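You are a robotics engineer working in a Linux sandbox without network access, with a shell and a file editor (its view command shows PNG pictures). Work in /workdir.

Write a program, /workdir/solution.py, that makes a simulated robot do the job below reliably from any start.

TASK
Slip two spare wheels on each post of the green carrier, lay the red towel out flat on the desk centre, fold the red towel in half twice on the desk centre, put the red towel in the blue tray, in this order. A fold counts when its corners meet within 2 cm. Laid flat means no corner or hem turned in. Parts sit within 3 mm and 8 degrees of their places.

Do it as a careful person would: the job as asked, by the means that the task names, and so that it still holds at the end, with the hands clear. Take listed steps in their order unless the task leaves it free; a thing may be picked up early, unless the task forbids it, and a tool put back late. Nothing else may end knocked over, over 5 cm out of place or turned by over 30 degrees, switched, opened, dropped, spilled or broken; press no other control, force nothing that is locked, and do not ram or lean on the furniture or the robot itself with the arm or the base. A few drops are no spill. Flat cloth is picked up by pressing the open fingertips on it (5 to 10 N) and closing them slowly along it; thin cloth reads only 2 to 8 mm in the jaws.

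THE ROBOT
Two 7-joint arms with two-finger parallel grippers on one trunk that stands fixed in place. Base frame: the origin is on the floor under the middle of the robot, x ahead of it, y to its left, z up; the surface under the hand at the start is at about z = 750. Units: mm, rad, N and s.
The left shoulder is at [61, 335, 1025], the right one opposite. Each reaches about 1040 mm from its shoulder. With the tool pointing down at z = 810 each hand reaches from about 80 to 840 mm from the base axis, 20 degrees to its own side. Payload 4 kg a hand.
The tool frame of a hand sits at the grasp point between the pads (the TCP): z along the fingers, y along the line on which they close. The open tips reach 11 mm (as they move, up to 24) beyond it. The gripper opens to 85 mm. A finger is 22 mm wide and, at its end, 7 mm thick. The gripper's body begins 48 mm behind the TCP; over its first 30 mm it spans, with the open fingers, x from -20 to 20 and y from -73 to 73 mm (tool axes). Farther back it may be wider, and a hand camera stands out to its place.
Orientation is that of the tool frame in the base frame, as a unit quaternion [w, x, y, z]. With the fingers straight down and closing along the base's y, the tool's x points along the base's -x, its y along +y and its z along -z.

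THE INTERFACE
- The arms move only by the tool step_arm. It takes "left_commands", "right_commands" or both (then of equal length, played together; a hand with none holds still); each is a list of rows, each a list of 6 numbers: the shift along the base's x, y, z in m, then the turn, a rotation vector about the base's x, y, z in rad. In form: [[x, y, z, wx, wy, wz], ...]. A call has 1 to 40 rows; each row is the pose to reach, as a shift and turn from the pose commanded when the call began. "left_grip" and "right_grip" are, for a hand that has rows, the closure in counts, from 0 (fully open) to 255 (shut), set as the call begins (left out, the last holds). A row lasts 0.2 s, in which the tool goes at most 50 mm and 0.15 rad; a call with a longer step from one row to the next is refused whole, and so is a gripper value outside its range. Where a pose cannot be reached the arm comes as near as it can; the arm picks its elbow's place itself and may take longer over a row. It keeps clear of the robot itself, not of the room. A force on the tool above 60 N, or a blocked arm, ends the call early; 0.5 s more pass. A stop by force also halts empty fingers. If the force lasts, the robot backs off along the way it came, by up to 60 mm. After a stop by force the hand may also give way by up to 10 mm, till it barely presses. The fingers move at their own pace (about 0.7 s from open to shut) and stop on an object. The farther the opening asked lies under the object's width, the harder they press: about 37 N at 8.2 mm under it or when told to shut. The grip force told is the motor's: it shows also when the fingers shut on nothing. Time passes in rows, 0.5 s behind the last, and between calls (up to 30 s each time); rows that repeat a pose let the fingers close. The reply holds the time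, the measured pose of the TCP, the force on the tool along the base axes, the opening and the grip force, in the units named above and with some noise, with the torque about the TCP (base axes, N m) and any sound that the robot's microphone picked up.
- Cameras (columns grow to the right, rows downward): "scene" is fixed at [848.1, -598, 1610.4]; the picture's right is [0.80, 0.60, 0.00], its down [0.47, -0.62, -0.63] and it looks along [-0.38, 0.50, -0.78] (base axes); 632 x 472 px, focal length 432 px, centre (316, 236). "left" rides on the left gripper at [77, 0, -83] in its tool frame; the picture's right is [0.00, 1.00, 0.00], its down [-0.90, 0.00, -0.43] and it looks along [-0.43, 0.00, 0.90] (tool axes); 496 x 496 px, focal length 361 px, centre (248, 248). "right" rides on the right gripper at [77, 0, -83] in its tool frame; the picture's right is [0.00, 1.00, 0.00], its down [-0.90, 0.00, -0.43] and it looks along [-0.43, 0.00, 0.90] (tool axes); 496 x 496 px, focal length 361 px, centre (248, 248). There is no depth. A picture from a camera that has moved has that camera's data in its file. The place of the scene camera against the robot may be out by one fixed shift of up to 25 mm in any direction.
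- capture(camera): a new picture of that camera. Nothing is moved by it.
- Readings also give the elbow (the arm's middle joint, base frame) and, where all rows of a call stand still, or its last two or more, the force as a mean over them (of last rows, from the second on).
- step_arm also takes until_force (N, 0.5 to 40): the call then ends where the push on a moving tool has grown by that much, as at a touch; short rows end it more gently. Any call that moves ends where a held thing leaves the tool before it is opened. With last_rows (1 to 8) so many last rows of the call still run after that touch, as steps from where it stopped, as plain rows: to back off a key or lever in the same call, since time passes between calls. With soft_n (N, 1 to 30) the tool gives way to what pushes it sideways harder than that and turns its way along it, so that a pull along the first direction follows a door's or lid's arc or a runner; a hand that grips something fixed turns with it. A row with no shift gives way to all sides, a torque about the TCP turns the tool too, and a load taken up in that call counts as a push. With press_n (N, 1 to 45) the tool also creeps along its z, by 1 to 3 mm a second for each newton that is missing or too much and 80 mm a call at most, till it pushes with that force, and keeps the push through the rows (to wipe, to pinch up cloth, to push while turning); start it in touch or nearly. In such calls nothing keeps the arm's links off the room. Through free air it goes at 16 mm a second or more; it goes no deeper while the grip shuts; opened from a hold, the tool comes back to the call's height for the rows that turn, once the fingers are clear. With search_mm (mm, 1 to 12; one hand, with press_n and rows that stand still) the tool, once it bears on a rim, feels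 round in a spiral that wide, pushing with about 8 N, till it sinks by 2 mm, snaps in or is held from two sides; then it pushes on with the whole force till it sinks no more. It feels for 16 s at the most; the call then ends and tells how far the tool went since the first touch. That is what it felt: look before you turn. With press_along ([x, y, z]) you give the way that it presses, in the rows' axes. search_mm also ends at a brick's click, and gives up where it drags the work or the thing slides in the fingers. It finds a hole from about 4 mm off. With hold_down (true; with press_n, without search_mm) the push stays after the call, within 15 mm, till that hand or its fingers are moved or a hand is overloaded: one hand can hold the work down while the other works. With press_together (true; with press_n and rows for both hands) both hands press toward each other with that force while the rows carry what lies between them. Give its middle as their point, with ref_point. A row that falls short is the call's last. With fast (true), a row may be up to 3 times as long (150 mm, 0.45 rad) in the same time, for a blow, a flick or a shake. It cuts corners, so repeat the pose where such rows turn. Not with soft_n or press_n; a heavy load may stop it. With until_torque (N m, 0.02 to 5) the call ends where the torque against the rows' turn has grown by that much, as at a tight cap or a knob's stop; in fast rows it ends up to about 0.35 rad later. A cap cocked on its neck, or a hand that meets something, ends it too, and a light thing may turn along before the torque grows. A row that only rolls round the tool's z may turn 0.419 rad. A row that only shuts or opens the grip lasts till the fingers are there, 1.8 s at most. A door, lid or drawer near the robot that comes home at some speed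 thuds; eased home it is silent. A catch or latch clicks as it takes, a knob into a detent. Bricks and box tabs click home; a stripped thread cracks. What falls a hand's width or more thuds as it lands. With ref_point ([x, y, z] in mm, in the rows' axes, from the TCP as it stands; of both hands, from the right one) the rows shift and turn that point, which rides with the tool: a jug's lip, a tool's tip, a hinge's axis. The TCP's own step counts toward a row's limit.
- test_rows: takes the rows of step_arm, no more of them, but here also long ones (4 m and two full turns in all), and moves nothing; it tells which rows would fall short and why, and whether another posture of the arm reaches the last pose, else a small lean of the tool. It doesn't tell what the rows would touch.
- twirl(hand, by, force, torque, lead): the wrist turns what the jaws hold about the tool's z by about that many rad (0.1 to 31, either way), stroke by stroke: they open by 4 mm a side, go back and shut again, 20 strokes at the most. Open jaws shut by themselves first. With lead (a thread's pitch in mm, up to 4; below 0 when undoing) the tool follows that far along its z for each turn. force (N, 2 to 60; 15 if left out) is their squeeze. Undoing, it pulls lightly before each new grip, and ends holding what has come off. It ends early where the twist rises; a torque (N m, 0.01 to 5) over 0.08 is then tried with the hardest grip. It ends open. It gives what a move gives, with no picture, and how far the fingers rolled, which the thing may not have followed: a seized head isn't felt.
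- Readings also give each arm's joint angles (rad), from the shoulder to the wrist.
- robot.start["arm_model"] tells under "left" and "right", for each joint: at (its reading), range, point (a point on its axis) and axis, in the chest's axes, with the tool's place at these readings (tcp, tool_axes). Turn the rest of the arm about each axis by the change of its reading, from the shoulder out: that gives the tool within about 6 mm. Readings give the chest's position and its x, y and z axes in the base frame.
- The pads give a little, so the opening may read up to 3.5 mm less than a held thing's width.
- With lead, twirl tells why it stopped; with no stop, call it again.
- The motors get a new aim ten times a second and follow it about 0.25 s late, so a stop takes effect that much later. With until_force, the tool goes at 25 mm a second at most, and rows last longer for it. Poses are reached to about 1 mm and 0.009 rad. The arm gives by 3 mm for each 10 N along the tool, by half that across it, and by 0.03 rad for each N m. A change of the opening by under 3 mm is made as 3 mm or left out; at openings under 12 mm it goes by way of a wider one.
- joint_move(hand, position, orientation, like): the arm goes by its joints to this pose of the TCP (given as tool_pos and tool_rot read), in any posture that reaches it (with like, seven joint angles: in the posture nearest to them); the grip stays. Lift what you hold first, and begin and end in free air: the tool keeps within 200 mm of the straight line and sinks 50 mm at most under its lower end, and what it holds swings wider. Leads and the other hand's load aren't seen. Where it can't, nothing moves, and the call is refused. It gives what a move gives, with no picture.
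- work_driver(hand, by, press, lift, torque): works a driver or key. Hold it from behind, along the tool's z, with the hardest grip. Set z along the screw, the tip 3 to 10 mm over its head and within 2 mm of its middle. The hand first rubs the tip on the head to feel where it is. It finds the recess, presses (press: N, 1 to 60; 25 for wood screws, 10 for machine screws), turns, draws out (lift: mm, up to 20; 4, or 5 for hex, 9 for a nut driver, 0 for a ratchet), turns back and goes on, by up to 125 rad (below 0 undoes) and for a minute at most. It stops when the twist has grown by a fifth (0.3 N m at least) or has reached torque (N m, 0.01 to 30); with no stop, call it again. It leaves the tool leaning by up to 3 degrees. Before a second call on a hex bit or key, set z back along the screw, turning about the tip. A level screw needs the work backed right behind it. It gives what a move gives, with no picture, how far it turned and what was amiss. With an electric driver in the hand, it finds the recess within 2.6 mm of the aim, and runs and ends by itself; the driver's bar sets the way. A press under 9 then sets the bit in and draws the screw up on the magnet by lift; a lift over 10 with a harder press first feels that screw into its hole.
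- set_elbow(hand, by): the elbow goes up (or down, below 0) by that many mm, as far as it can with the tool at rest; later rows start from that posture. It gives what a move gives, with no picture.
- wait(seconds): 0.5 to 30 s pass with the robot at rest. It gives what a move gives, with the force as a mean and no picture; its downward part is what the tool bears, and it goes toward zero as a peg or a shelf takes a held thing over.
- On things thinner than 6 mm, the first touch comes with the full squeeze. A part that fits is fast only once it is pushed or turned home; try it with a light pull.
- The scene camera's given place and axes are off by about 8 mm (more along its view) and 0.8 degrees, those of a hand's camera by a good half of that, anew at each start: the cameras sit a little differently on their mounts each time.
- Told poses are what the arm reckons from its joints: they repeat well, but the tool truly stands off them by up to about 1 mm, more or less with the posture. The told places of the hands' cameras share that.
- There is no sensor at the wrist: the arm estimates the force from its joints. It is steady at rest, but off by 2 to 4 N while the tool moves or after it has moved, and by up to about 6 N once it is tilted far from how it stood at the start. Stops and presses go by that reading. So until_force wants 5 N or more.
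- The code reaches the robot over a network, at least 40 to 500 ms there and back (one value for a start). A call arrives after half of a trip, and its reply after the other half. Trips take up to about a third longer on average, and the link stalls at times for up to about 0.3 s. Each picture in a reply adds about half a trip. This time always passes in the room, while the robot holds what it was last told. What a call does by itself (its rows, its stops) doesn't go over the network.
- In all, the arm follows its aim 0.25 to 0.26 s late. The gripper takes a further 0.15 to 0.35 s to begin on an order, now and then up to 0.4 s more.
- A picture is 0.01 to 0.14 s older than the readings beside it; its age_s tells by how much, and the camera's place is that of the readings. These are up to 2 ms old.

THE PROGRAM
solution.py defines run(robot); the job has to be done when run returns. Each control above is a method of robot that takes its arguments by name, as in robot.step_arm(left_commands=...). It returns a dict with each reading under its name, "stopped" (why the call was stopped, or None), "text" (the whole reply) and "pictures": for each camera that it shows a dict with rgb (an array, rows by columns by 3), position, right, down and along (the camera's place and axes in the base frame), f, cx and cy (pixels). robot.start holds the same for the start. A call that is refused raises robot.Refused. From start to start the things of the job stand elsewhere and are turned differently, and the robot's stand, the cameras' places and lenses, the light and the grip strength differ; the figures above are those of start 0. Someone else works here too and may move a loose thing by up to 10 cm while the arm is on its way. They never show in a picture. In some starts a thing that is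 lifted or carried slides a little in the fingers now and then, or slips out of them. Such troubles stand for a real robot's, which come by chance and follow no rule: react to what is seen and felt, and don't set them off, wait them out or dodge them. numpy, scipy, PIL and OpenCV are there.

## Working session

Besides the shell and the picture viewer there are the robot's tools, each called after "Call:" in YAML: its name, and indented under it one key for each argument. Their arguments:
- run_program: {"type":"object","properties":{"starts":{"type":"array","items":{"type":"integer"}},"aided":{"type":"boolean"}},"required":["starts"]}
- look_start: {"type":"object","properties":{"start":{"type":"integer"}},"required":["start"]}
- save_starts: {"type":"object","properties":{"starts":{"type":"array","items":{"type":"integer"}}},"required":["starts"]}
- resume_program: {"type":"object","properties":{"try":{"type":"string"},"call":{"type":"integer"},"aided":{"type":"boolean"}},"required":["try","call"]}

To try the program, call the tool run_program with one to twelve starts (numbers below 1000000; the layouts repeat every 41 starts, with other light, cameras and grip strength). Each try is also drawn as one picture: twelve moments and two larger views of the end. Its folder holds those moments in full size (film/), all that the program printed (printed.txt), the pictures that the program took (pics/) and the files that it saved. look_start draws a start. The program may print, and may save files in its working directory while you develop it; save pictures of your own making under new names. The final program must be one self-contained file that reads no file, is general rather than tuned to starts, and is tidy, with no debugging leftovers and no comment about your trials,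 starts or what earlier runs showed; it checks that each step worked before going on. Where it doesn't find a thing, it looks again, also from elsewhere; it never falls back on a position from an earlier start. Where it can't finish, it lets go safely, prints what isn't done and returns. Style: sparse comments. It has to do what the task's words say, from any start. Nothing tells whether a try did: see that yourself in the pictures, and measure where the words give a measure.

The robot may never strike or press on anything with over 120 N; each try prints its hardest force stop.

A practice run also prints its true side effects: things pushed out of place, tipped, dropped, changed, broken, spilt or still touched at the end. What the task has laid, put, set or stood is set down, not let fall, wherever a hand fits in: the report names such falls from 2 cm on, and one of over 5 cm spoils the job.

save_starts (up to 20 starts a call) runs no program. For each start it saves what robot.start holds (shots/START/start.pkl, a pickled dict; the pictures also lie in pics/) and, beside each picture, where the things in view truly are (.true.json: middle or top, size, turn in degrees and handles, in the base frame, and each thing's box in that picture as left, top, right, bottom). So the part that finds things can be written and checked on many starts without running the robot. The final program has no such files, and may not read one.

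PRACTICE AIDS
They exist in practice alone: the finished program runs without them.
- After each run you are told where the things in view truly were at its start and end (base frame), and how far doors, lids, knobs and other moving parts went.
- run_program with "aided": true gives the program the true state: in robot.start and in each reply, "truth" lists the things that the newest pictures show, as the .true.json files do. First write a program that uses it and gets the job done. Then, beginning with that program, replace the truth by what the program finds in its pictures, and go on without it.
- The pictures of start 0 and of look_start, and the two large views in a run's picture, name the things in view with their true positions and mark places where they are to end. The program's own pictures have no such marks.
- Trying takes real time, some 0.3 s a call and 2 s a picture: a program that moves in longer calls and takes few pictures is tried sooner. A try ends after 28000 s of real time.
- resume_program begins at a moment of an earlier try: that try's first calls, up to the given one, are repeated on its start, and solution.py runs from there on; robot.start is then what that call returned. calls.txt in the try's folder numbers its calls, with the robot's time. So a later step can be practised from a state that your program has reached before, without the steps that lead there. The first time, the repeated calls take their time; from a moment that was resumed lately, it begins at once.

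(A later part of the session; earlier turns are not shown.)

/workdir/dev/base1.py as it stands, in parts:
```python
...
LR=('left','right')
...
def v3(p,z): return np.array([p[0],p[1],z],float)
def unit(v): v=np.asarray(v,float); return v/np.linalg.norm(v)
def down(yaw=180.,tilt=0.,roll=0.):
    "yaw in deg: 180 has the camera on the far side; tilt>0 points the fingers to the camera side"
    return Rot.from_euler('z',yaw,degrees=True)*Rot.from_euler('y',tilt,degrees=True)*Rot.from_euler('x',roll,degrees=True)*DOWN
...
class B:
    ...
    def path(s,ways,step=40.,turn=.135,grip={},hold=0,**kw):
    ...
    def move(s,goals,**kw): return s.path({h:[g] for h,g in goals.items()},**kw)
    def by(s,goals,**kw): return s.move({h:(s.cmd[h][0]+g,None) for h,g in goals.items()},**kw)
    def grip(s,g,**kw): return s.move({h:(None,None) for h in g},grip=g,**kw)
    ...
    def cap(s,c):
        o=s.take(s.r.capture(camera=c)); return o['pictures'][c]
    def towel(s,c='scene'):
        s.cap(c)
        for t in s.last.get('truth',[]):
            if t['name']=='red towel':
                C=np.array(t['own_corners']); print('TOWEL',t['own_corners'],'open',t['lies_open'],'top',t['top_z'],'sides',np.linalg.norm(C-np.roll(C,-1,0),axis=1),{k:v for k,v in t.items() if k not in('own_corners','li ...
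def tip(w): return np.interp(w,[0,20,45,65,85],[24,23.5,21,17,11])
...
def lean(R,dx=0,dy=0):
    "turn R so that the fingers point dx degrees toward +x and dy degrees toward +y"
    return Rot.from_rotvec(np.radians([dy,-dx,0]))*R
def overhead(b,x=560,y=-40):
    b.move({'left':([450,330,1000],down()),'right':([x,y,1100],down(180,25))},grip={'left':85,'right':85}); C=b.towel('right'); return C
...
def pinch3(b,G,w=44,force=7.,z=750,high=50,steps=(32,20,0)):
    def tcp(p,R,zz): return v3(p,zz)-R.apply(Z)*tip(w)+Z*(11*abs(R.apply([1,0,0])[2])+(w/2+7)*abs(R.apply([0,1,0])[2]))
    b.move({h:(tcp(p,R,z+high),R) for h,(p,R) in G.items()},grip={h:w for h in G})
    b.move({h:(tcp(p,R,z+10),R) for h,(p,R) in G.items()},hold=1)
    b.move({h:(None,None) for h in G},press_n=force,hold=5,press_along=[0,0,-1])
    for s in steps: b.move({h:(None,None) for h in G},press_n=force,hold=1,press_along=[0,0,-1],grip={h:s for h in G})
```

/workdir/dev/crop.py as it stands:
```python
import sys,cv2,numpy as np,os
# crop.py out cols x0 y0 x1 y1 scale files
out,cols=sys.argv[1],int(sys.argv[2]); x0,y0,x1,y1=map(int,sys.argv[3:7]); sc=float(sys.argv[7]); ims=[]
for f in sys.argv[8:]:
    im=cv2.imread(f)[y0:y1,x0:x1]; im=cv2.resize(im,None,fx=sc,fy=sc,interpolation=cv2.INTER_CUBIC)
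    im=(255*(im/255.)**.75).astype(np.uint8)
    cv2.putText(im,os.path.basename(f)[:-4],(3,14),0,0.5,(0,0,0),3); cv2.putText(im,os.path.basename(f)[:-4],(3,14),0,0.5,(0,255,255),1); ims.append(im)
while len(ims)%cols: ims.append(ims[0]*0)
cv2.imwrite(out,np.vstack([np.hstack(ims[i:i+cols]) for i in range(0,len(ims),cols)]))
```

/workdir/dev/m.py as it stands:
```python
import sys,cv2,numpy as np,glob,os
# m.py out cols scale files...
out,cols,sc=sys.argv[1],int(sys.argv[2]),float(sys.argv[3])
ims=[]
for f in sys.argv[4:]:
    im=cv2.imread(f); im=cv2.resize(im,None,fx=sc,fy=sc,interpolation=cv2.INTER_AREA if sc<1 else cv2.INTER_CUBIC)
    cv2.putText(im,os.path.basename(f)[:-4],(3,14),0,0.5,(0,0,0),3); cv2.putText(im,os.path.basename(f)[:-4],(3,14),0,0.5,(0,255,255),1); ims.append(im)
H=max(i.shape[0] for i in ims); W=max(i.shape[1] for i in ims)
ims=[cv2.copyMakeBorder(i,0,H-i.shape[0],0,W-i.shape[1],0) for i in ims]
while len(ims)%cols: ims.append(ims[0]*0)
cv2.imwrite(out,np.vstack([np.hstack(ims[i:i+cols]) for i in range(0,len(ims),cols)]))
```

View /workdir/v/a.png

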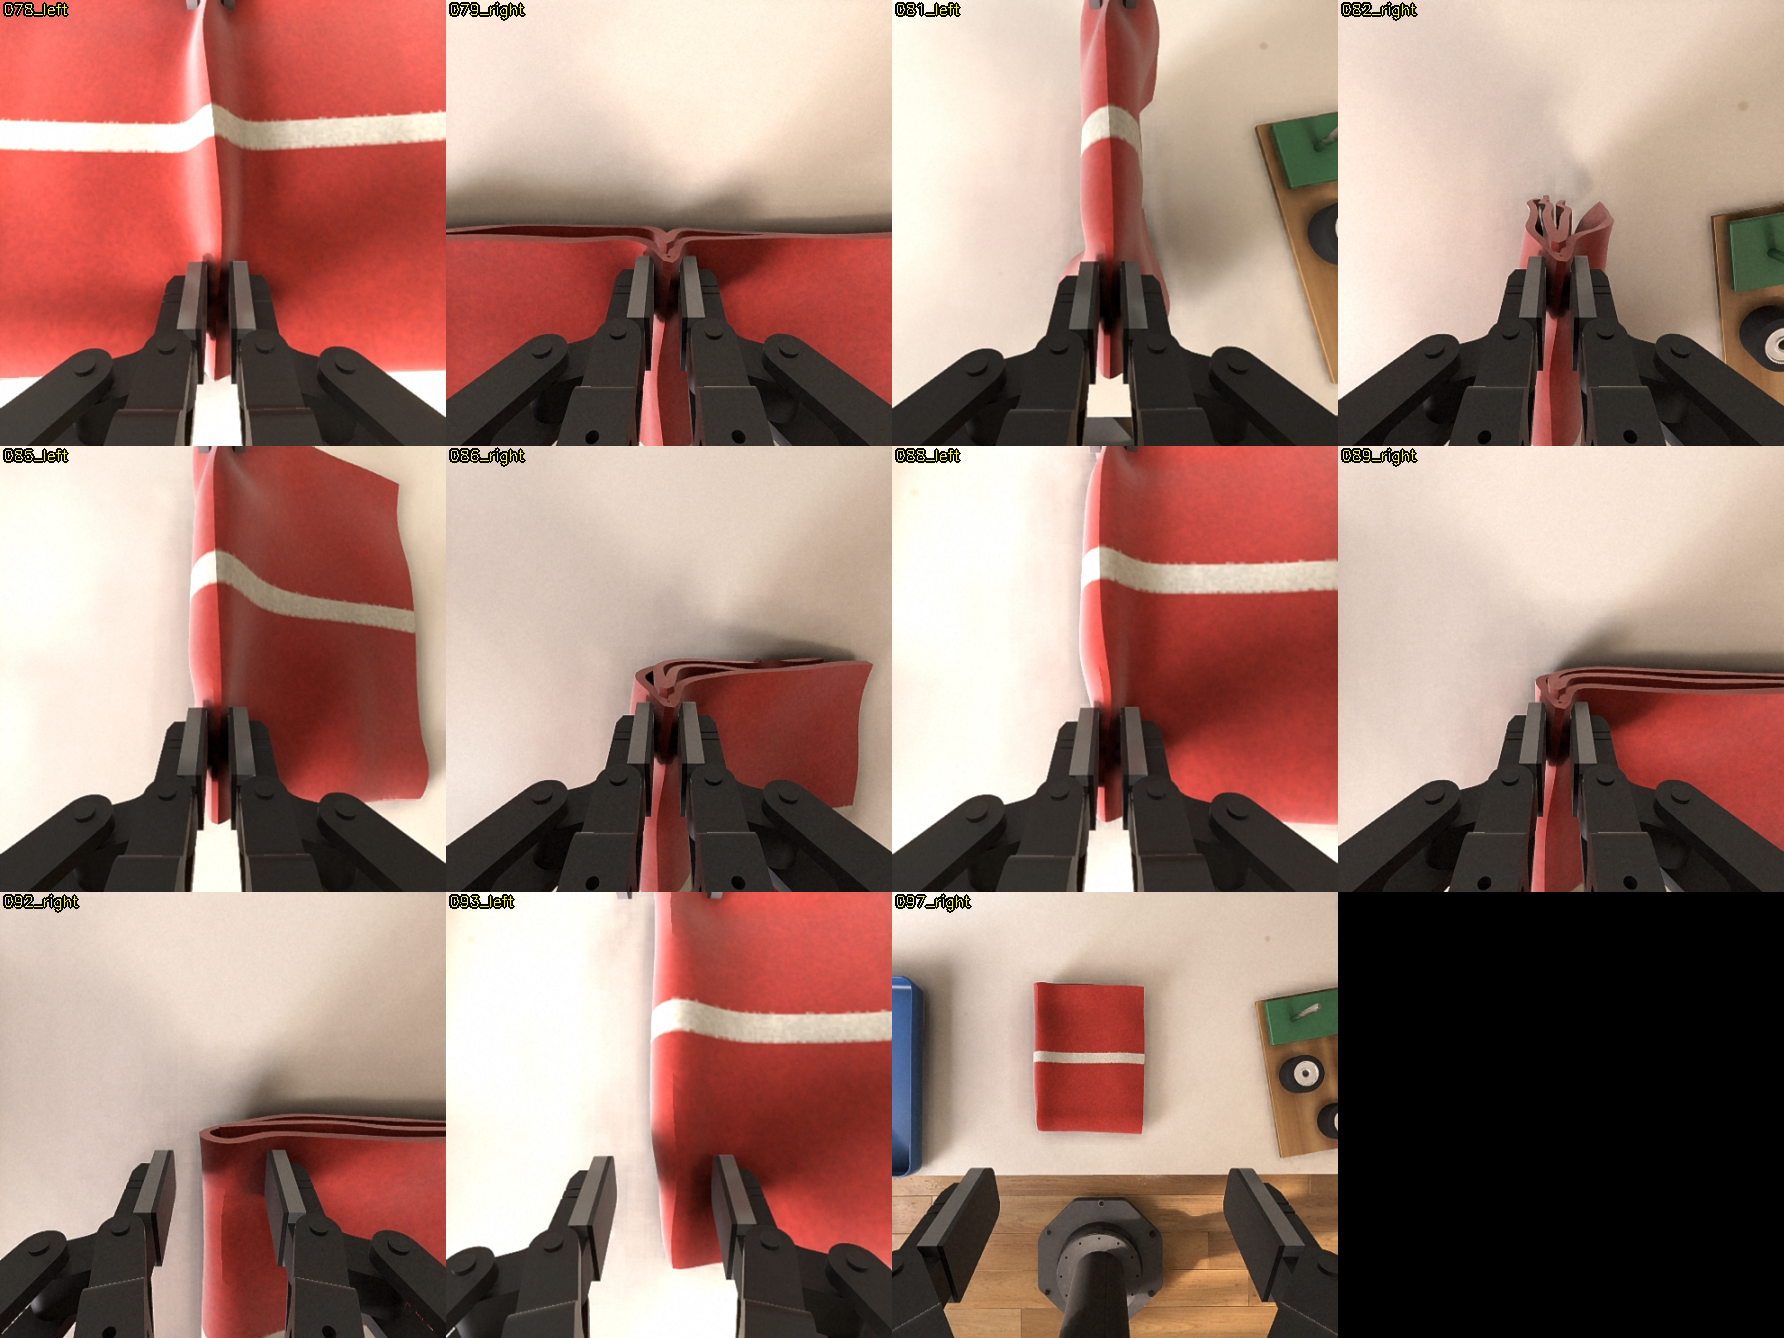

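```bash
cd /workdir && cat > dev/e9.py <<'EOF'
def run(robot):
    b=B(robot)
    C=b.towel('right')
    C=C[np.argsort(C[:,0])]; N=C[:2,:2].mean(0); F=C[2:,:2].mean(0)
    R={'left':down(180,10),'right':down(180,32)}
    P={'left':N+[12,0],'right':F-[12,0]}
    b.move({'left':([400,200,950],R['left']),'right':([700,-100,950],R['right'])})
    pinch3(b,{h:(P[h],R[h]) for h in LR},w=44,high=50)
    b.towel('left'); b.cap('right')
    def at(dy,z): return {h:(v3(P[h]+[0,dy],750+z)-24*R[h].apply(Z),R[h]) for h in LR}
    def go(*w,**k): b.path({h:[at(*q)[h] for q in w] for h in LR},**k)
    go((0,160),(-100,160),step=25); b.towel('left'); b.cap('right')
    go((-90,132),(-50,112),(0,70),(40,35),(70,18),step=15,hold=2); b.towel('left'); b.cap('right')
    b.grip({'left':30,'right':30})
    b.by({h:[0,10,60] for h in LR})
    C=overhead(b,560)
EOF
cat dev/base1.py dev/e9.py > solution.py; sed -n 28,34p runs/012_start2/calls.txt
```

```text
28 50.1 s capture
29 50.4 s capture
30 51.8 s step_arm
31 51.9 s capture
32 52.2 s capture
33 56.7 s step_arm
34 58.6 s step_arm
```

Call:
resume_program:
  try: "runs/012_start2"
  call: 31
  aided: true

```text
start 2: the program ran to its end; ended at 88 s after 20 calls; force stops 0; side effects: none; picture: runs/018_start2/film.png
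truly, at the start (base frame, mm): green wheel carrier middle [679.0, -324.0, 789.0], turned -80.0 degrees; white-rimmed spare wheel middle [535.0, -349.0, 768.0], turned 3.0 degrees; white-rimmed spare wheel middle [528.0, -427.0, 768.0], turned 77.0 degrees; white-rimmed spare wheel middle [598.0, -295.0, 768.0], turned -80.0 degrees; white-rimmed spare wheel middle [612.0, -378.0, 768.0], turned -80.0 degrees; red towel middle [638.0, 28.0, 769.0], its own corners [[626.0, 72.0, 753.0], [529.0, -14.0, 759.0], [742.0, -64.0, 753.0], [630.0, 166.0, 753.0]], 29% lying open; desk centre top [665.0, -40.0, 750.0], turned -90.0 degrees; pit tray top [595.0, 316.0, 754.0], turned -91.0 degrees; small plywood board middle [605.0, -337.0, 753.0], turned -80.0 degrees
truly, at the end (base frame, mm): green wheel carrier middle [679.0, -324.0, 789.0], turned -80.0 degrees; white-rimmed spare wheel middle [535.0, -349.0, 768.0], turned 3.0 degrees; white-rimmed spare wheel middle [528.0, -427.0, 768.0], turned 77.0 degrees; white-rimmed spare wheel middle [598.0, -295.0, 768.0], turned -80.0 degrees; white-rimmed spare wheel middle [612.0, -378.0, 768.0], turned -80.0 degrees; red towel middle [668.0, -20.0, 757.0], its own corners [[470.0, -60.0, 753.0], [471.0, -76.0, 753.0], [855.0, -100.0, 755.0], [856.0, -88.0, 753.0]], 51% lying open; desk centre top [665.0, -40.0, 750.0], turned -90.0 degrees; pit tray top [595.0, 316.0, 754.0], turned -91.0 degrees; blue tray middle [595.0, 316.0, 765.0], turned -91.0 degrees; small screwdriver middle [835.0, 314.0, 758.0], turned 7.0 degrees; 3 mm silver hex key middle [812.0, 359.0, 751.0], turned -10.0 degrees
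truly, parts that move: right suspension arm turns from 0 (shut) to 22 (open) degrees: -0 at the start, -0 to -0 on the way, -0 at the end; pinion shaft turns from 0 (shut) to 360 (open) degrees: -0 at the start, -0 to -0 on the way, -0 at the end; crown gear turns from 0 (shut) to 360 (open) degrees: -0 at the start, -0 to -0 on the way, -0 at the end
9.0], [470.0, -161.0, 753.0], [859.0, -168.0, 753.0], [875.0, 96.0, 753.0]] open 0.99 top 759.0 sides [278.7 389.1 264.5 386.6] {'centre': [675.0, -33.0, 753.0]}
move 2s clk 55.3 err 1.4  ('l', [399.1, 200.8, 950.7], [-0.4, 0.1, -0.1], 85.3) ('r', [700.1, -100.3, 949.1], [-1.5, 1.1, -2.2], 84.2)
move 1s clk 57.4 err 1.0  ('l', [487.1, -21.4, 822.4], [-0.3, 0.8, 0.1], 44.3) ('r', [844.4, -35.6, 824.0], [-1.2, 1.3, -0.3], 43.6)
move 3s clk 59.3 err 1.7  ('l', [487.1, -21.4, 783.2], [-0.8, -0.6, -0.2], 44.3) ('r', [844.3, -36.1, 782.1], [-1.3, 1.0, -2.6], 43.6)
move 3s clk 61.1 err 7.1  ('l', [487.8, -21.8, 776.2], [-1.5, 1.7, 6.5], 44.3) ('r', [846.6, -35.1, 777.2], [-4.4, 0.0, 6.4], 43.9)
move 3s clk 62.7 err 1.5  ('l', [488.2, -22.3, 777.6], [-0.9, 0.3, 5.9], 32.8) ('r', [846.8, -34.9, 778.1], [-3.1, 0.5, 6.9], 34.6)
move 4s clk 64.1 err 0.9  ('l', [488.8, -22.5, 778.0], [-0.9, 1.8, 7.2], 23.0) ('r', [847.0, -34.4, 778.8], [-3.2, 0.4, 7.3], 25.2)
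move 14s clk 70.0 err 0.9  ('l', [488.3, -22.2, 778.2], [0.3, 0.4, 6.0], 4.3) ('r', [846.6, -35.2, 778.7], [-1.7, 0.1, 7.0], 5.8)
TOWEL [[484.0, 97.0, 758.0], [472.0, -140.0, 753.0], [866.0, -152.0, 753.0], [880.0, 80.0, 753.0]] open 0.91 top 769.0 sides [237.4 394.2 232.4 396.4] {'centre': [676.0, -30.0, 754.0]}
move 9s clk 74.4 err 8.6  ('l', [486.0, -121.1, 929.2], [0.7, 1.0, -1.5], 4.3) ('r', [840.5, -137.3, 922.0], [-1.2, -0.1, -2.8], 5.8)
TOWEL [[477.0, -115.0, 783.0], [471.0, -131.0, 785.0], [864.0, -152.0, 778.0], [863.0, -141.0, 775.0]] open 0.14 top 919.0 sides [ 17.2 393.6  11.4 387. ] {'centre': [670.0, -132.0, 836.0]}
move 12s clk 80.2 err 7.2  ('l', [485.7, 49.0, 787.2], [0.4, -0.8, 0.8], 4.3) ('r', [840.5, 33.4, 781.4], [-1.7, -1.0, 1.8], 5.8)
TOWEL [[468.0, -54.0, 753.0], [469.0, -70.0, 753.0], [863.0, -86.0, 755.0], [863.0, -74.0, 753.0]] open 0.49 top 777.0 sides [ 16.  394.3  12.2 395.5] {'centre': [668.0, -16.0, 757.0]}
move 3s clk 82.3 err 8.5  ('l', [486.0, 48.8, 786.7], [0.3, -0.4, -0.2], 32.4) ('r', [839.7, 33.4, 780.3], [-1.2, 1.0, 1.9], 32.4)
move 2s clk 84.1 err 8.4  ('l', [486.2, 58.5, 846.6], [-1.0, -1.0, -0.4], 32.4) ('r', [840.6, 42.1, 840.3], [-2.4, 0.4, -2.0], 32.4)
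move 2s clk 87.8 err 9.2  ('l', [448.6, 330.3, 995.0], [0.0, 0.1, -0.6], 85.3) ('r', [558.5, -40.7, 1091.0], [-1.2, -0.9, -1.7], 84.2)
TOWEL [[470.0, -60.0, 753.0], [471.0, -76.0, 753.0], [855.0, -100.0, 755.0], [856.0, -88.0, 753.0]] open 0.51 top 770.0 sides [ 16.  384.8  12.2 387. ] {'centre': [668.0, -20.0, 757.0]}
```

```bash
cd /workdir && cat runs/018_start2/printed.txt | head -4 && python dev/m.py v/a.png 4 .9 $(ls runs/018_start2/pics/*.png | tail -8); tail -3 runs/018_start2/calls.txt
```

```text
TOWEL [[489.0, 117.0, 759.0], [470.0, -161.0, 753.0], [859.0, -168.0, 753.0], [875.0, 96.0, 753.0]] open 0.99 top 759.0 sides [278.7 389.1 264.5 386.6] {'centre': [675.0, -33.0, 753.0]}
move 2s clk 55.3 err 1.4  ('l', [399.1, 200.8, 950.7], [-0.4, 0.1, -0.1], 85.3) ('r', [700.1, -100.3, 949.1], [-1.5, 1.1, -2.2], 84.2)
move 1s clk 57.4 err 1.0  ('l', [487.1, -21.4, 822.4], [-0.3, 0.8, 0.1], 44.3) ('r', [844.4, -35.6, 824.0], [-1.2, 1.3, -0.3], 43.6)
move 3s clk 59.3 err 1.7  ('l', [487.1, -21.4, 783.2], [-0.8, -0.6, -0.2], 44.3) ('r', [844.3, -36.1, 782.1], [-1.3, 1.0, -2.6], 43.6)
49 84.1 s step_arm
50 87.8 s step_arm
51 88.0 s capture
```

View /workdir/v/a.png

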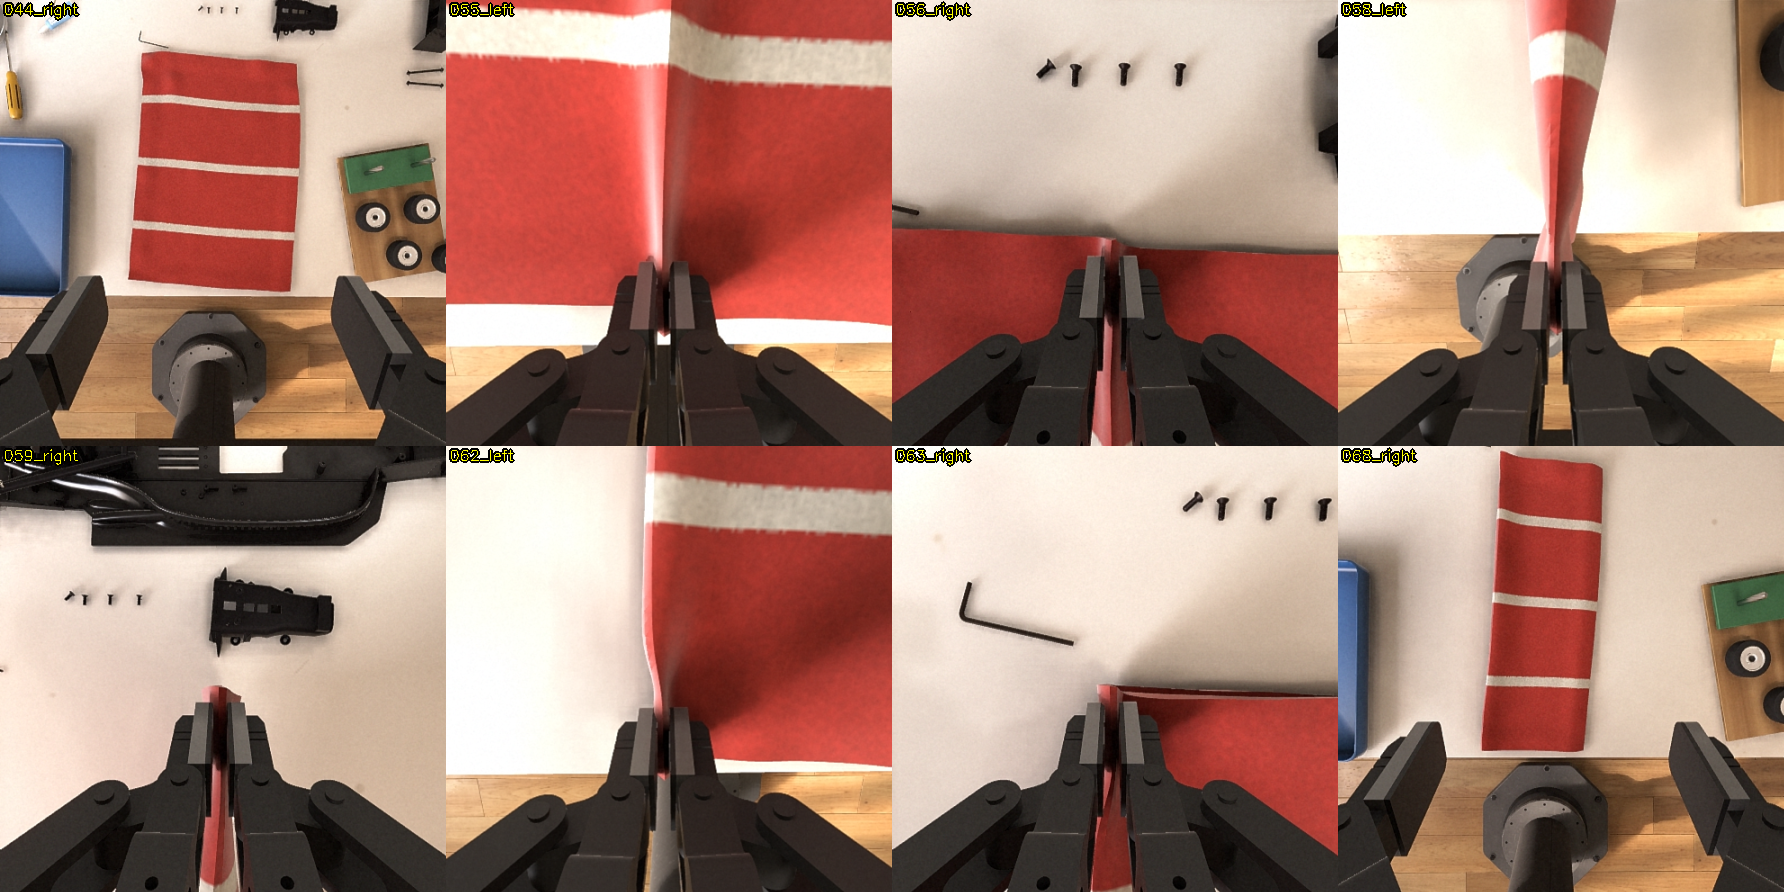

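```bash
cd /workdir && cat > dev/e10.py <<'EOF'
def run(robot):
    b=B(robot)
    C=b.towel('right')
    M=np.array([t for t in b.last['truth'] if t['name']=='red towel'][0]['centre'])[:2].astype(float)
    C=C[np.argsort(C[:,0])]; N=C[:2,:2].mean(0); F=C[2:,:2].mean(0); d=unit(F-N); a=np.degrees(np.arctan2(d[1],d[0]))
    M=M+d*np.dot((N+F)/2-M,d)
    h='right'; R=down(90+a,0)
    b.move({'left':([520,200,930],down(90,55)),h:(v3(M,900),R)})
    pinch3(b,{h:(M,R)},w=44,high=50)
    b.towel('left'); b.cap('right')
    def at(dx,z,l): 
        Q=lean(R,l); return (v3(M+d*dx,750+z)-24*Q.apply(Z),Q)
    def go(*w,**k): b.path({h:[at(*q) for q in w]},**k)
    go((0,120,0),(0,215,15),(130,215,30),step=25); b.towel('left'); b.cap('scene')
    go((120,187,30),(80,165,35),(0,100,45),(-70,40,55),(-110,20,55),step=15,hold=2); b.towel('left'); b.cap('right')
    b.grip({h:25}); b.towel('left')
    b.by({h:[-40,0,30]}); b.by({h:[0,0,60]}); b.towel('left')
    C=overhead(b,520)
EOF
cat dev/base1.py dev/e10.py > solution.py
```

```text
(no output)
```

Call:
resume_program:
  try: "runs/018_start2"
  call: 51
  aided: true

```text
start 2: the program ran to its end; ended at 127 s after 23 calls; force stops 0; side effects: none; picture: runs/019_start2/film.png
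truly, at the start (base frame, mm): green wheel carrier middle [679.0, -324.0, 789.0], turned -80.0 degrees; white-rimmed spare wheel middle [535.0, -349.0, 768.0], turned 3.0 degrees; white-rimmed spare wheel middle [528.0, -427.0, 768.0], turned 77.0 degrees; white-rimmed spare wheel middle [598.0, -295.0, 768.0], turned -80.0 degrees; white-rimmed spare wheel middle [612.0, -378.0, 768.0], turned -80.0 degrees; red towel middle [638.0, 28.0, 769.0], its own corners [[626.0, 72.0, 753.0], [529.0, -14.0, 759.0], [742.0, -64.0, 753.0], [630.0, 166.0, 753.0]], 29% lying open; desk centre top [665.0, -40.0, 750.0], turned -90.0 degrees; pit tray top [595.0, 316.0, 754.0], turned -91.0 degrees; small plywood board middle [605.0, -337.0, 753.0], turned -80.0 degrees
truly, at the end (base frame, mm): green wheel carrier middle [679.0, -324.0, 789.0], turned -80.0 degrees; white-rimmed spare wheel middle [535.0, -349.0, 768.0], turned 3.0 degrees; white-rimmed spare wheel middle [528.0, -427.0, 768.0], turned 77.0 degrees; white-rimmed spare wheel middle [598.0, -295.0, 768.0], turned -80.0 degrees; white-rimmed spare wheel middle [612.0, -378.0, 768.0], turned -80.0 degrees; red towel middle [642.0, -18.0, 762.0], its own corners [[740.0, -74.0, 757.0], [721.0, -90.0, 753.0], [734.0, -92.0, 759.0], [746.0, -66.0, 761.0]], 28% lying open; desk centre top [665.0, -40.0, 750.0], turned -90.0 degrees; pit tray top [595.0, 316.0, 754.0], turned -91.0 degrees; blue tray middle [595.0, 316.0, 765.0], turned -91.0 degrees; small screwdriver middle [835.0, 314.0, 758.0], turned 7.0 degrees; 3 mm silver hex key middle [812.0, 359.0, 751.0], turned -10.0 degrees
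truly, parts that move: right suspension arm turns from 0 (shut) to 22 (open) degrees: -0 at the start, -0 to -0 on the way, -0 at the end; pinion shaft turns from 0 (shut) to 360 (open) degrees: -0 at the start, -0 to -0 on the way, -0 at the end; crown gear turns from 0 (shut) to 360 (open) degrees: -0 at the start, -0 to -0 on the way, -0 at the end
TOWEL [[470.0, -60.0, 753.0], [471.0, -76.0, 753.0], [855.0, -100.0, 755.0], [856.0, -88.0, 753.0]] open 0.51 top 770.0 sides [ 16.  384.8  12.2 387. ] {'centre': [668.0, -20.0, 757.0]}
move 6s clk 92.9 err 0.8  ('l', [520.5, 200.1, 930.6], [0.0, -1.6, -1.8], 85.3) ('r', [666.8, -20.0, 900.1], [-0.4, 0.1, 0.4], 84.2)
move 2s clk 94.5 err 0.8  ('r', [666.4, -19.8, 820.9], [-0.4, 0.6, -0.3], 44.3)
move 3s clk 95.6 err 0.9  ('r', [666.9, -19.5, 781.8], [-0.7, 0.8, -0.3], 44.3)
move 7s clk 97.5 err 3.0  ('r', [668.4, -19.3, 778.5], [-0.8, 1.3, 7.0], 43.2)
move 6s clk 99.0 err 1.3  ('r', [668.6, -19.2, 779.8], [0.3, 2.6, 6.9], 33.5)
move 6s clk 100.5 err 0.4  ('r', [668.9, -19.1, 780.1], [-0.1, 2.5, 7.2], 24.5)
move 7s clk 102.4 err 0.5  ('r', [669.0, -19.2, 780.6], [1.0, 1.5, 7.1], 7.2)
TOWEL [[484.0, -59.0, 753.0], [485.0, -74.0, 753.0], [840.0, -102.0, 755.0], [842.0, -90.0, 753.0]] open 0.47 top 786.0 sides [ 15.  356.1  12.3 359.3] {'centre': [669.0, -20.0, 757.0]}
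move 18s clk 106.6 err 7.5  ('r', [782.6, -29.7, 978.7], [-2.5, -0.3, -2.8], 6.5)
TOWEL [[765.0, -71.0, 770.0], [742.0, -81.0, 775.0], [770.0, -88.0, 786.0], [773.0, -63.0, 768.0]] open 0.09 top 972.0 sides [25.6 30.9 31.  11.5] {'centre': [791.0, -26.0, 870.0]}
move 30s clk 113.0 err 6.5  ('r', [535.7, -13.4, 777.6], [-1.7, 0.4, -1.2], 5.8)
TOWEL [[740.0, -74.0, 757.0], [720.0, -90.0, 753.0], [733.0, -91.0, 759.0], [745.0, -66.0, 761.0]] open 0.27 top 790.0 sides [25.9 14.4 27.8 10.2] {'centre': [642.0, -18.0, 762.0]}
move 6s clk 114.9 err 5.7  ('r', [536.0, -13.3, 778.4], [-1.2, -0.1, 0.3], 28.8)
TOWEL [[740.0, -74.0, 757.0], [721.0, -90.0, 753.0], [734.0, -92.0, 759.0], [746.0, -66.0, 761.0]] open 0.28 top 789.0 sides [25.2 14.5 28.7 10.8] {'centre': [643.0, -18.0, 762.0]}
move 3s clk 116.4 err 6.1  ('r', [495.7, -13.3, 808.1], [-2.5, 0.6, -1.8], 28.4)
move 3s clk 119.3 err 6.0  ('r', [495.2, -13.6, 868.4], [-2.7, 0.7, -2.5], 28.4)
TOWEL [[740.0, -74.0, 757.0], [721.0, -90.0, 753.0], [734.0, -92.0, 759.0], [746.0, -66.0, 761.0]] open 0.28 top 789.0 sides [25.2 14.5 28.7 10.8] {'centre': [642.0, -18.0, 762.0]}
move 7s clk 126.3 err 6.2  ('l', [450.2, 330.3, 1000.8], [0.8, -1.9, -0.7], 85.3) ('r', [517.9, -40.5, 1094.2], [-1.1, 1.7, -1.1], 85.3)
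TOWEL [[740.0, -74.0, 757.0], [721.0, -90.0, 753.0], [734.0, -92.0, 759.0], [746.0, -66.0, 761.0]] open 0.28 top 789.0 sides [25.2 14.5 28.7 10.8] {'centre': [642.0, -18.0, 762.0]}
```

```bash
cd /workdir && cat runs/019_start2/printed.txt | head -4 && python dev/m.py v/a.png 3 1 $(ls runs/019_start2/pics/*.png | tail -9); tail -3 runs/019_start2/calls.txt
```

```text
TOWEL [[470.0, -60.0, 753.0], [471.0, -76.0, 753.0], [855.0, -100.0, 755.0], [856.0, -88.0, 753.0]] open 0.51 top 770.0 sides [ 16.  384.8  12.2 387. ] {'centre': [668.0, -20.0, 757.0]}
move 6s clk 92.9 err 0.8  ('l', [520.5, 200.1, 930.6], [0.0, -1.6, -1.8], 85.3) ('r', [666.8, -20.0, 900.1], [-0.4, 0.1, 0.4], 84.2)
move 2s clk 94.5 err 0.8  ('r', [666.4, -19.8, 820.9], [-0.4, 0.6, -0.3], 44.3)
move 3s clk 95.6 err 0.9  ('r', [666.9, -19.5, 781.8], [-0.7, 0.8, -0.3], 44.3)
72 119.5 s capture
73 126.3 s step_arm
74 126.5 s capture
```

View /workdir/v/a.png

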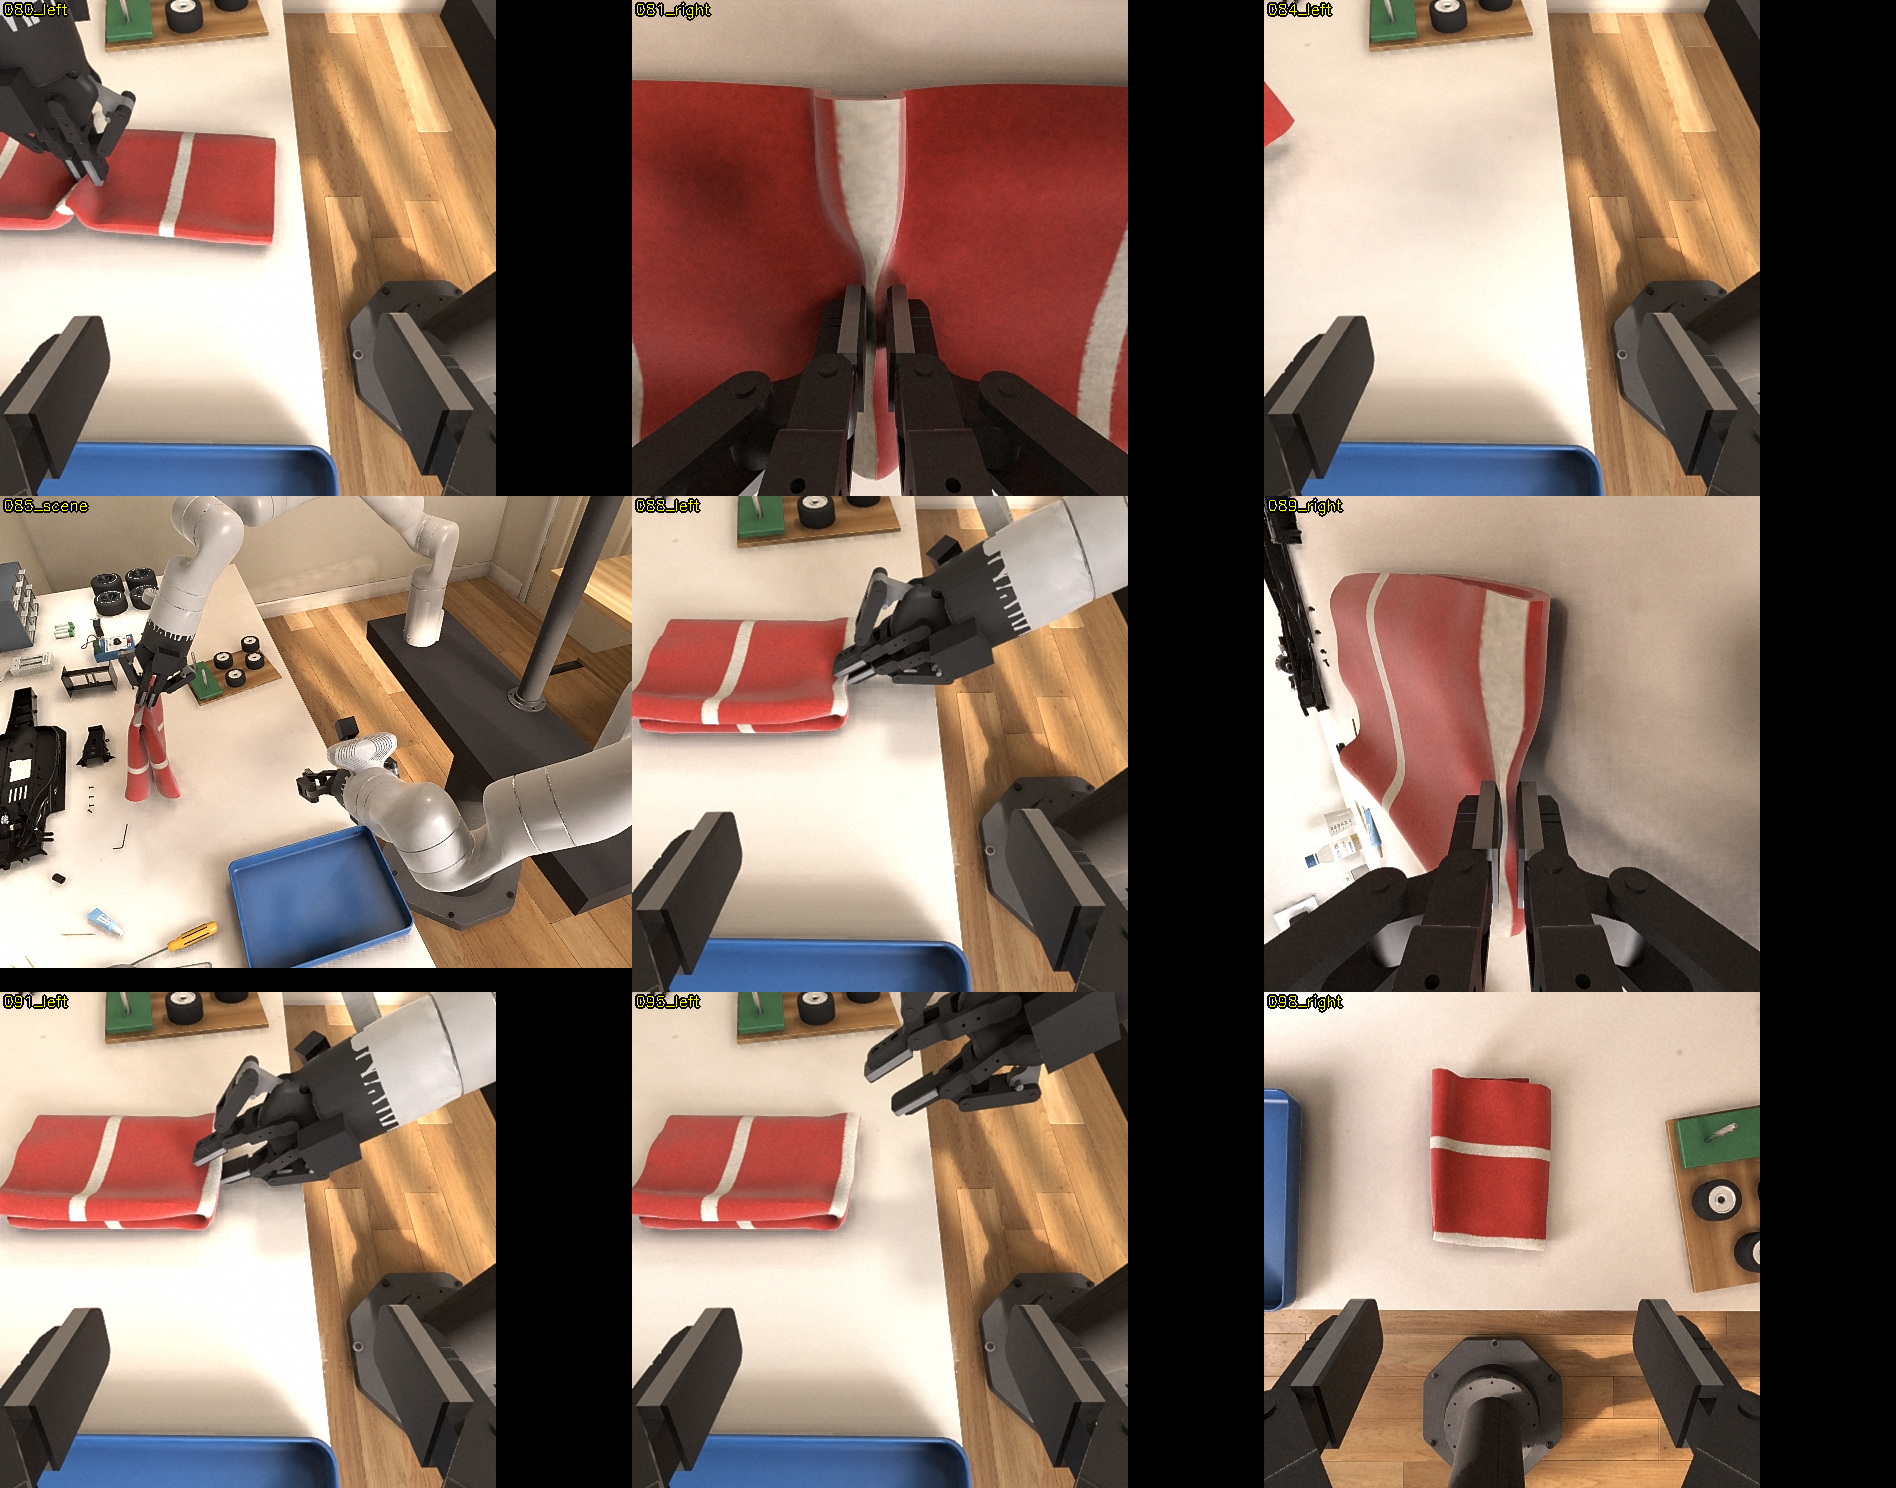

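```bash
cd /workdir && cat > dev/e7.py <<'EOF'
def edgepinch(b,h,p,R0,out,w,force,steps,thick=6.,pics=True,z=750):
    "out: unit xy vector pointing out of the cloth"
    ax=np.cross(v3(out,0),-Z)
    def pose(s):
        th=np.arcsin(thick/(s+7)); return Rot.from_rotvec(ax*th)*R0
    R=pose(w); print('z',R.apply(Z))
    def tcp(p,R,zz): return v3(p,zz)-R.apply(Z)*tip(w)+Z*(11*abs(R.apply([1,0,0])[2])+(w/2+7)*abs(R.apply([0,1,0])[2]))
    b.move({h:(tcp(p,R,z+40),R)},grip={h:w},hold=2)
    b.move({h:(tcp(p,R,z+5),R)},hold=2)
    o=b.move({h:(None,None)},press_n=force,hold=5,press_along=[0,0,-1]); print(o[h+'_moment'])
    b.cap(h)
    for s in steps:
        o=b.move({h:(None,pose(max(s,13)))},press_n=force,hold=2,press_along=[0,0,-1],grip={h:s}); print(o[h+'_moment'])
        if pics: b.cap(h)
def run(robot):
    b=B(robot)
    C=b.towel('right')
    x1=(C[0][0]+C[3][0])/2; y1=(C[0][1]+C[3][1])/2; x2=(C[1][0]+C[2][0])/2; y2=(C[1][1]+C[2][1])/2
    b.move({'right':([600,0,950],down(180,10))})
    edgepinch(b,'right',[x2-14,y2+16],down(180,0),[0,-1],38,7,[30,22,15,0])
    b.by({'right':[0,0,25]}); b.towel('right')
    b.grip({'right':40}); b.by({'right':[0,0,60]})
    b.move({'left':([600,200,950],down(180,10)),'right':([550,-250,950],down(180,10))})
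    C=b.towel('left');x1=(C[0][0]+C[3][0])/2; y1=(C[0][1]+C[3][1])/2
    edgepinch(b,'left',[x1-8,y1-16],down(180,25),[0,1],38,7,[30,22,15,0])
    b.by({'left':[0,0,25]}); b.towel('left')
EOF
cat dev/base1.py dev/e7.py > solution.py
```

```text
(no output)
```

Call:
resume_program:
  try: "runs/012_start2"
  call: 50
  aided: true

```text
start 2: the program ran to its end; ended at 118 s after 34 calls; force stops 0; side effects: pit towel is still touched; picture: runs/020_start2/film.png
truly, at the start (base frame, mm): green wheel carrier middle [679.0, -324.0, 789.0], turned -80.0 degrees; white-rimmed spare wheel middle [535.0, -349.0, 768.0], turned 3.0 degrees; white-rimmed spare wheel middle [528.0, -427.0, 768.0], turned 77.0 degrees; white-rimmed spare wheel middle [598.0, -295.0, 768.0], turned -80.0 degrees; white-rimmed spare wheel middle [612.0, -378.0, 768.0], turned -80.0 degrees; red towel middle [638.0, 28.0, 769.0], its own corners [[626.0, 72.0, 753.0], [529.0, -14.0, 759.0], [742.0, -64.0, 753.0], [630.0, 166.0, 753.0]], 29% lying open; desk centre top [665.0, -40.0, 750.0], turned -90.0 degrees; pit tray top [595.0, 316.0, 754.0], turned -91.0 degrees; small plywood board middle [605.0, -337.0, 753.0], turned -80.0 degrees
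truly, at the end (base frame, mm): green wheel carrier middle [679.0, -324.0, 789.0], turned -80.0 degrees; white-rimmed spare wheel middle [535.0, -349.0, 768.0], turned 3.0 degrees; white-rimmed spare wheel middle [528.0, -427.0, 768.0], turned 77.0 degrees; white-rimmed spare wheel middle [598.0, -295.0, 768.0], turned -80.0 degrees; white-rimmed spare wheel middle [612.0, -378.0, 768.0], turned -80.0 degrees; red towel middle [634.0, -36.0, 758.0], its own corners [[722.0, 78.0, 783.0], [732.0, -170.0, 758.0], [731.0, -166.0, 753.0], [724.0, 76.0, 771.0]], 50% lying open; desk centre top [665.0, -40.0, 750.0], turned -90.0 degrees; pit tray top [595.0, 316.0, 754.0], turned -91.0 degrees; 2 mm black hex key middle [900.0, 75.0, 751.0], turned -102.0 degrees; small plywood board middle [605.0, -337.0, 753.0], turned -80.0 degrees; small screwdriver middle [835.0, 314.0, 758.0], turned 7.0 degrees; blue tray middle [595.0, 316.0, 765.0], turned -91.0 degrees; white cap middle [910.0, 261.0, 758.0], turned 39.0 degrees; thread lock tube middle [929.0, 238.0, 756.0], turned 39.0 degrees; 3 mm silver hex key middle [812.0, 359.0, 751.0], turned -10.0 degrees; drive cup middle [1004.0, 132.0, 756.0], turned 47.0 degrees
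11.7 274.    6.6] {'centre': [623.0, -34.0, 756.0]}
move 1s clk 81.8 err 0.5  ('r', [600.4, -0.0, 949.7], [-0.8, 0.8, -0.7], 84.2)
z [ 0.   0.1 -1. ]
move 2s clk 84.1 err 0.7  ('r', [701.3, -154.9, 815.3], [0.3, 0.3, 0.0], 39.6)
move 2s clk 85.4 err 0.7  ('r', [700.7, -154.8, 779.5], [-1.3, 0.8, -0.2], 39.6)
move 5s clk 87.3 err 4.4  ('r', [701.7, -154.5, 775.6], [-3.5, -0.5, 7.4], 40.0)
[-0.23, 0.04, -0.07]
move 7s clk 89.4 err 1.2  ('r', [702.3, -155.2, 776.4], [-2.1, -0.4, 6.3], 31.0)
[-0.11, -0.09, 0.1]
move 7s clk 91.4 err 1.1  ('r', [703.2, -154.6, 776.4], [-0.8, -2.0, 8.1], 26.3)
[-0.02, 0.05, -0.01]
move 5s clk 93.5 err 2.1  ('r', [703.8, -156.5, 776.9], [-1.1, -1.1, 8.5], 19.1)
[-0.2, -0.15, -0.12]
move 7s clk 95.9 err 3.1  ('r', [702.9, -153.5, 777.1], [-0.3, 2.4, 6.5], 7.6)
[-0.16, -0.16, 0.09]
move 4s clk 97.2 err 6.1  ('r', [701.0, -154.3, 796.4], [0.9, 0.6, -0.3], 7.2)
TOWEL [[722.0, 91.0, 759.0], [719.0, -151.0, 780.0], [707.0, -148.0, 773.0], [724.0, 93.0, 753.0]] open 0.48 top 795.0 sides [242.9  14.2 242.4   6.6] {'centre': [629.0, -41.0, 759.0]}
move 3s clk 98.8 err 5.2  ('r', [701.0, -154.6, 797.4], [0.6, 0.8, 0.0], 41.0)
move 2s clk 99.9 err 5.8  ('r', [700.7, -154.6, 856.9], [0.3, 1.6, -1.1], 41.0)
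move 1s clk 102.5 err 5.0  ('l', [600.8, 201.3, 950.4], [-0.1, -0.1, -0.3], 85.0) ('r', [548.5, -250.4, 945.2], [-0.5, -0.2, -1.0], 41.0)
TOWEL [[722.0, 91.0, 759.0], [724.0, -179.0, 758.0], [723.0, -175.0, 753.0], [724.0, 93.0, 753.0]] open 0.5 top 766.0 sides [270.    6.5 268.    6.6] {'centre': [629.0, -42.0, 756.0]}
z [ 0.4 -0.1 -0.9]
move 2s clk 105.9 err 1.6  ('l', [706.4, 79.8, 818.5], [-1.6, 0.2, -1.0], 38.9)
move 2s clk 107.1 err 1.0  ('l', [706.2, 79.2, 783.3], [-0.9, -0.4, -0.6], 38.9)
move 4s clk 109.1 err 4.9  ('l', [706.9, 79.0, 777.8], [-1.9, -0.4, 7.0], 39.2)
[0.34, -0.06, 0.28]
move 4s clk 111.2 err 1.8  ('l', [707.7, 80.3, 778.8], [-1.5, 1.2, 6.0], 29.5)
[0.24, -0.02, 0.1]
move 3s clk 112.8 err 0.9  ('l', [708.0, 81.1, 779.0], [-2.5, 2.8, 7.1], 24.1)
[0.16, 0.02, 0.17]
move 4s clk 114.4 err 0.3  ('l', [708.2, 81.3, 779.2], [-2.9, 0.9, 7.5], 19.4)
[0.53, -0.02, 0.31]
move 6s clk 116.5 err 2.8  ('l', [707.6, 78.7, 778.4], [-1.5, -0.6, 5.1], 10.4)
[0.04, -0.07, 0.1]
move 3s clk 117.7 err 5.9  ('l', [706.0, 79.4, 797.8], [-0.3, 0.2, -0.8], 10.1)
TOWEL [[722.0, 78.0, 783.0], [732.0, -170.0, 758.0], [731.0, -166.0, 753.0], [724.0, 76.0, 771.0]] open 0.5 top 795.0 sides [249.5   6.5 242.8  12.3] {'centre': [634.0, -36.0, 758.0]}
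```

```bash
cd /workdir && head -12 runs/020_start2/printed.txt; python dev/crop.py v/a.png 4 140 200 360 420 2 $(ls runs/020_start2/pics/*.png | tail -14)
```

```text
TOWEL [[711.0, 105.0, 759.0], [717.0, -168.0, 764.0], [713.0, -167.0, 753.0], [713.0, 107.0, 753.0]] open 0.52 top 767.0 sides [273.1  11.7 274.    6.6] {'centre': [623.0, -34.0, 756.0]}
move 1s clk 81.8 err 0.5  ('r', [600.4, -0.0, 949.7], [-0.8, 0.8, -0.7], 84.2)
z [ 0.   0.1 -1. ]
move 2s clk 84.1 err 0.7  ('r', [701.3, -154.9, 815.3], [0.3, 0.3, 0.0], 39.6)
move 2s clk 85.4 err 0.7  ('r', [700.7, -154.8, 779.5], [-1.3, 0.8, -0.2], 39.6)
move 5s clk 87.3 err 4.4  ('r', [701.7, -154.5, 775.6], [-3.5, -0.5, 7.4], 40.0)
[-0.23, 0.04, -0.07]
move 7s clk 89.4 err 1.2  ('r', [702.3, -155.2, 776.4], [-2.1, -0.4, 6.3], 31.0)
[-0.11, -0.09, 0.1]
move 7s clk 91.4 err 1.1  ('r', [703.2, -154.6, 776.4], [-0.8, -2.0, 8.1], 26.3)
[-0.02, 0.05, -0.01]
move 5s clk 93.5 err 2.1  ('r', [703.8, -156.5, 776.9], [-1.1, -1.1, 8.5], 19.1)
```

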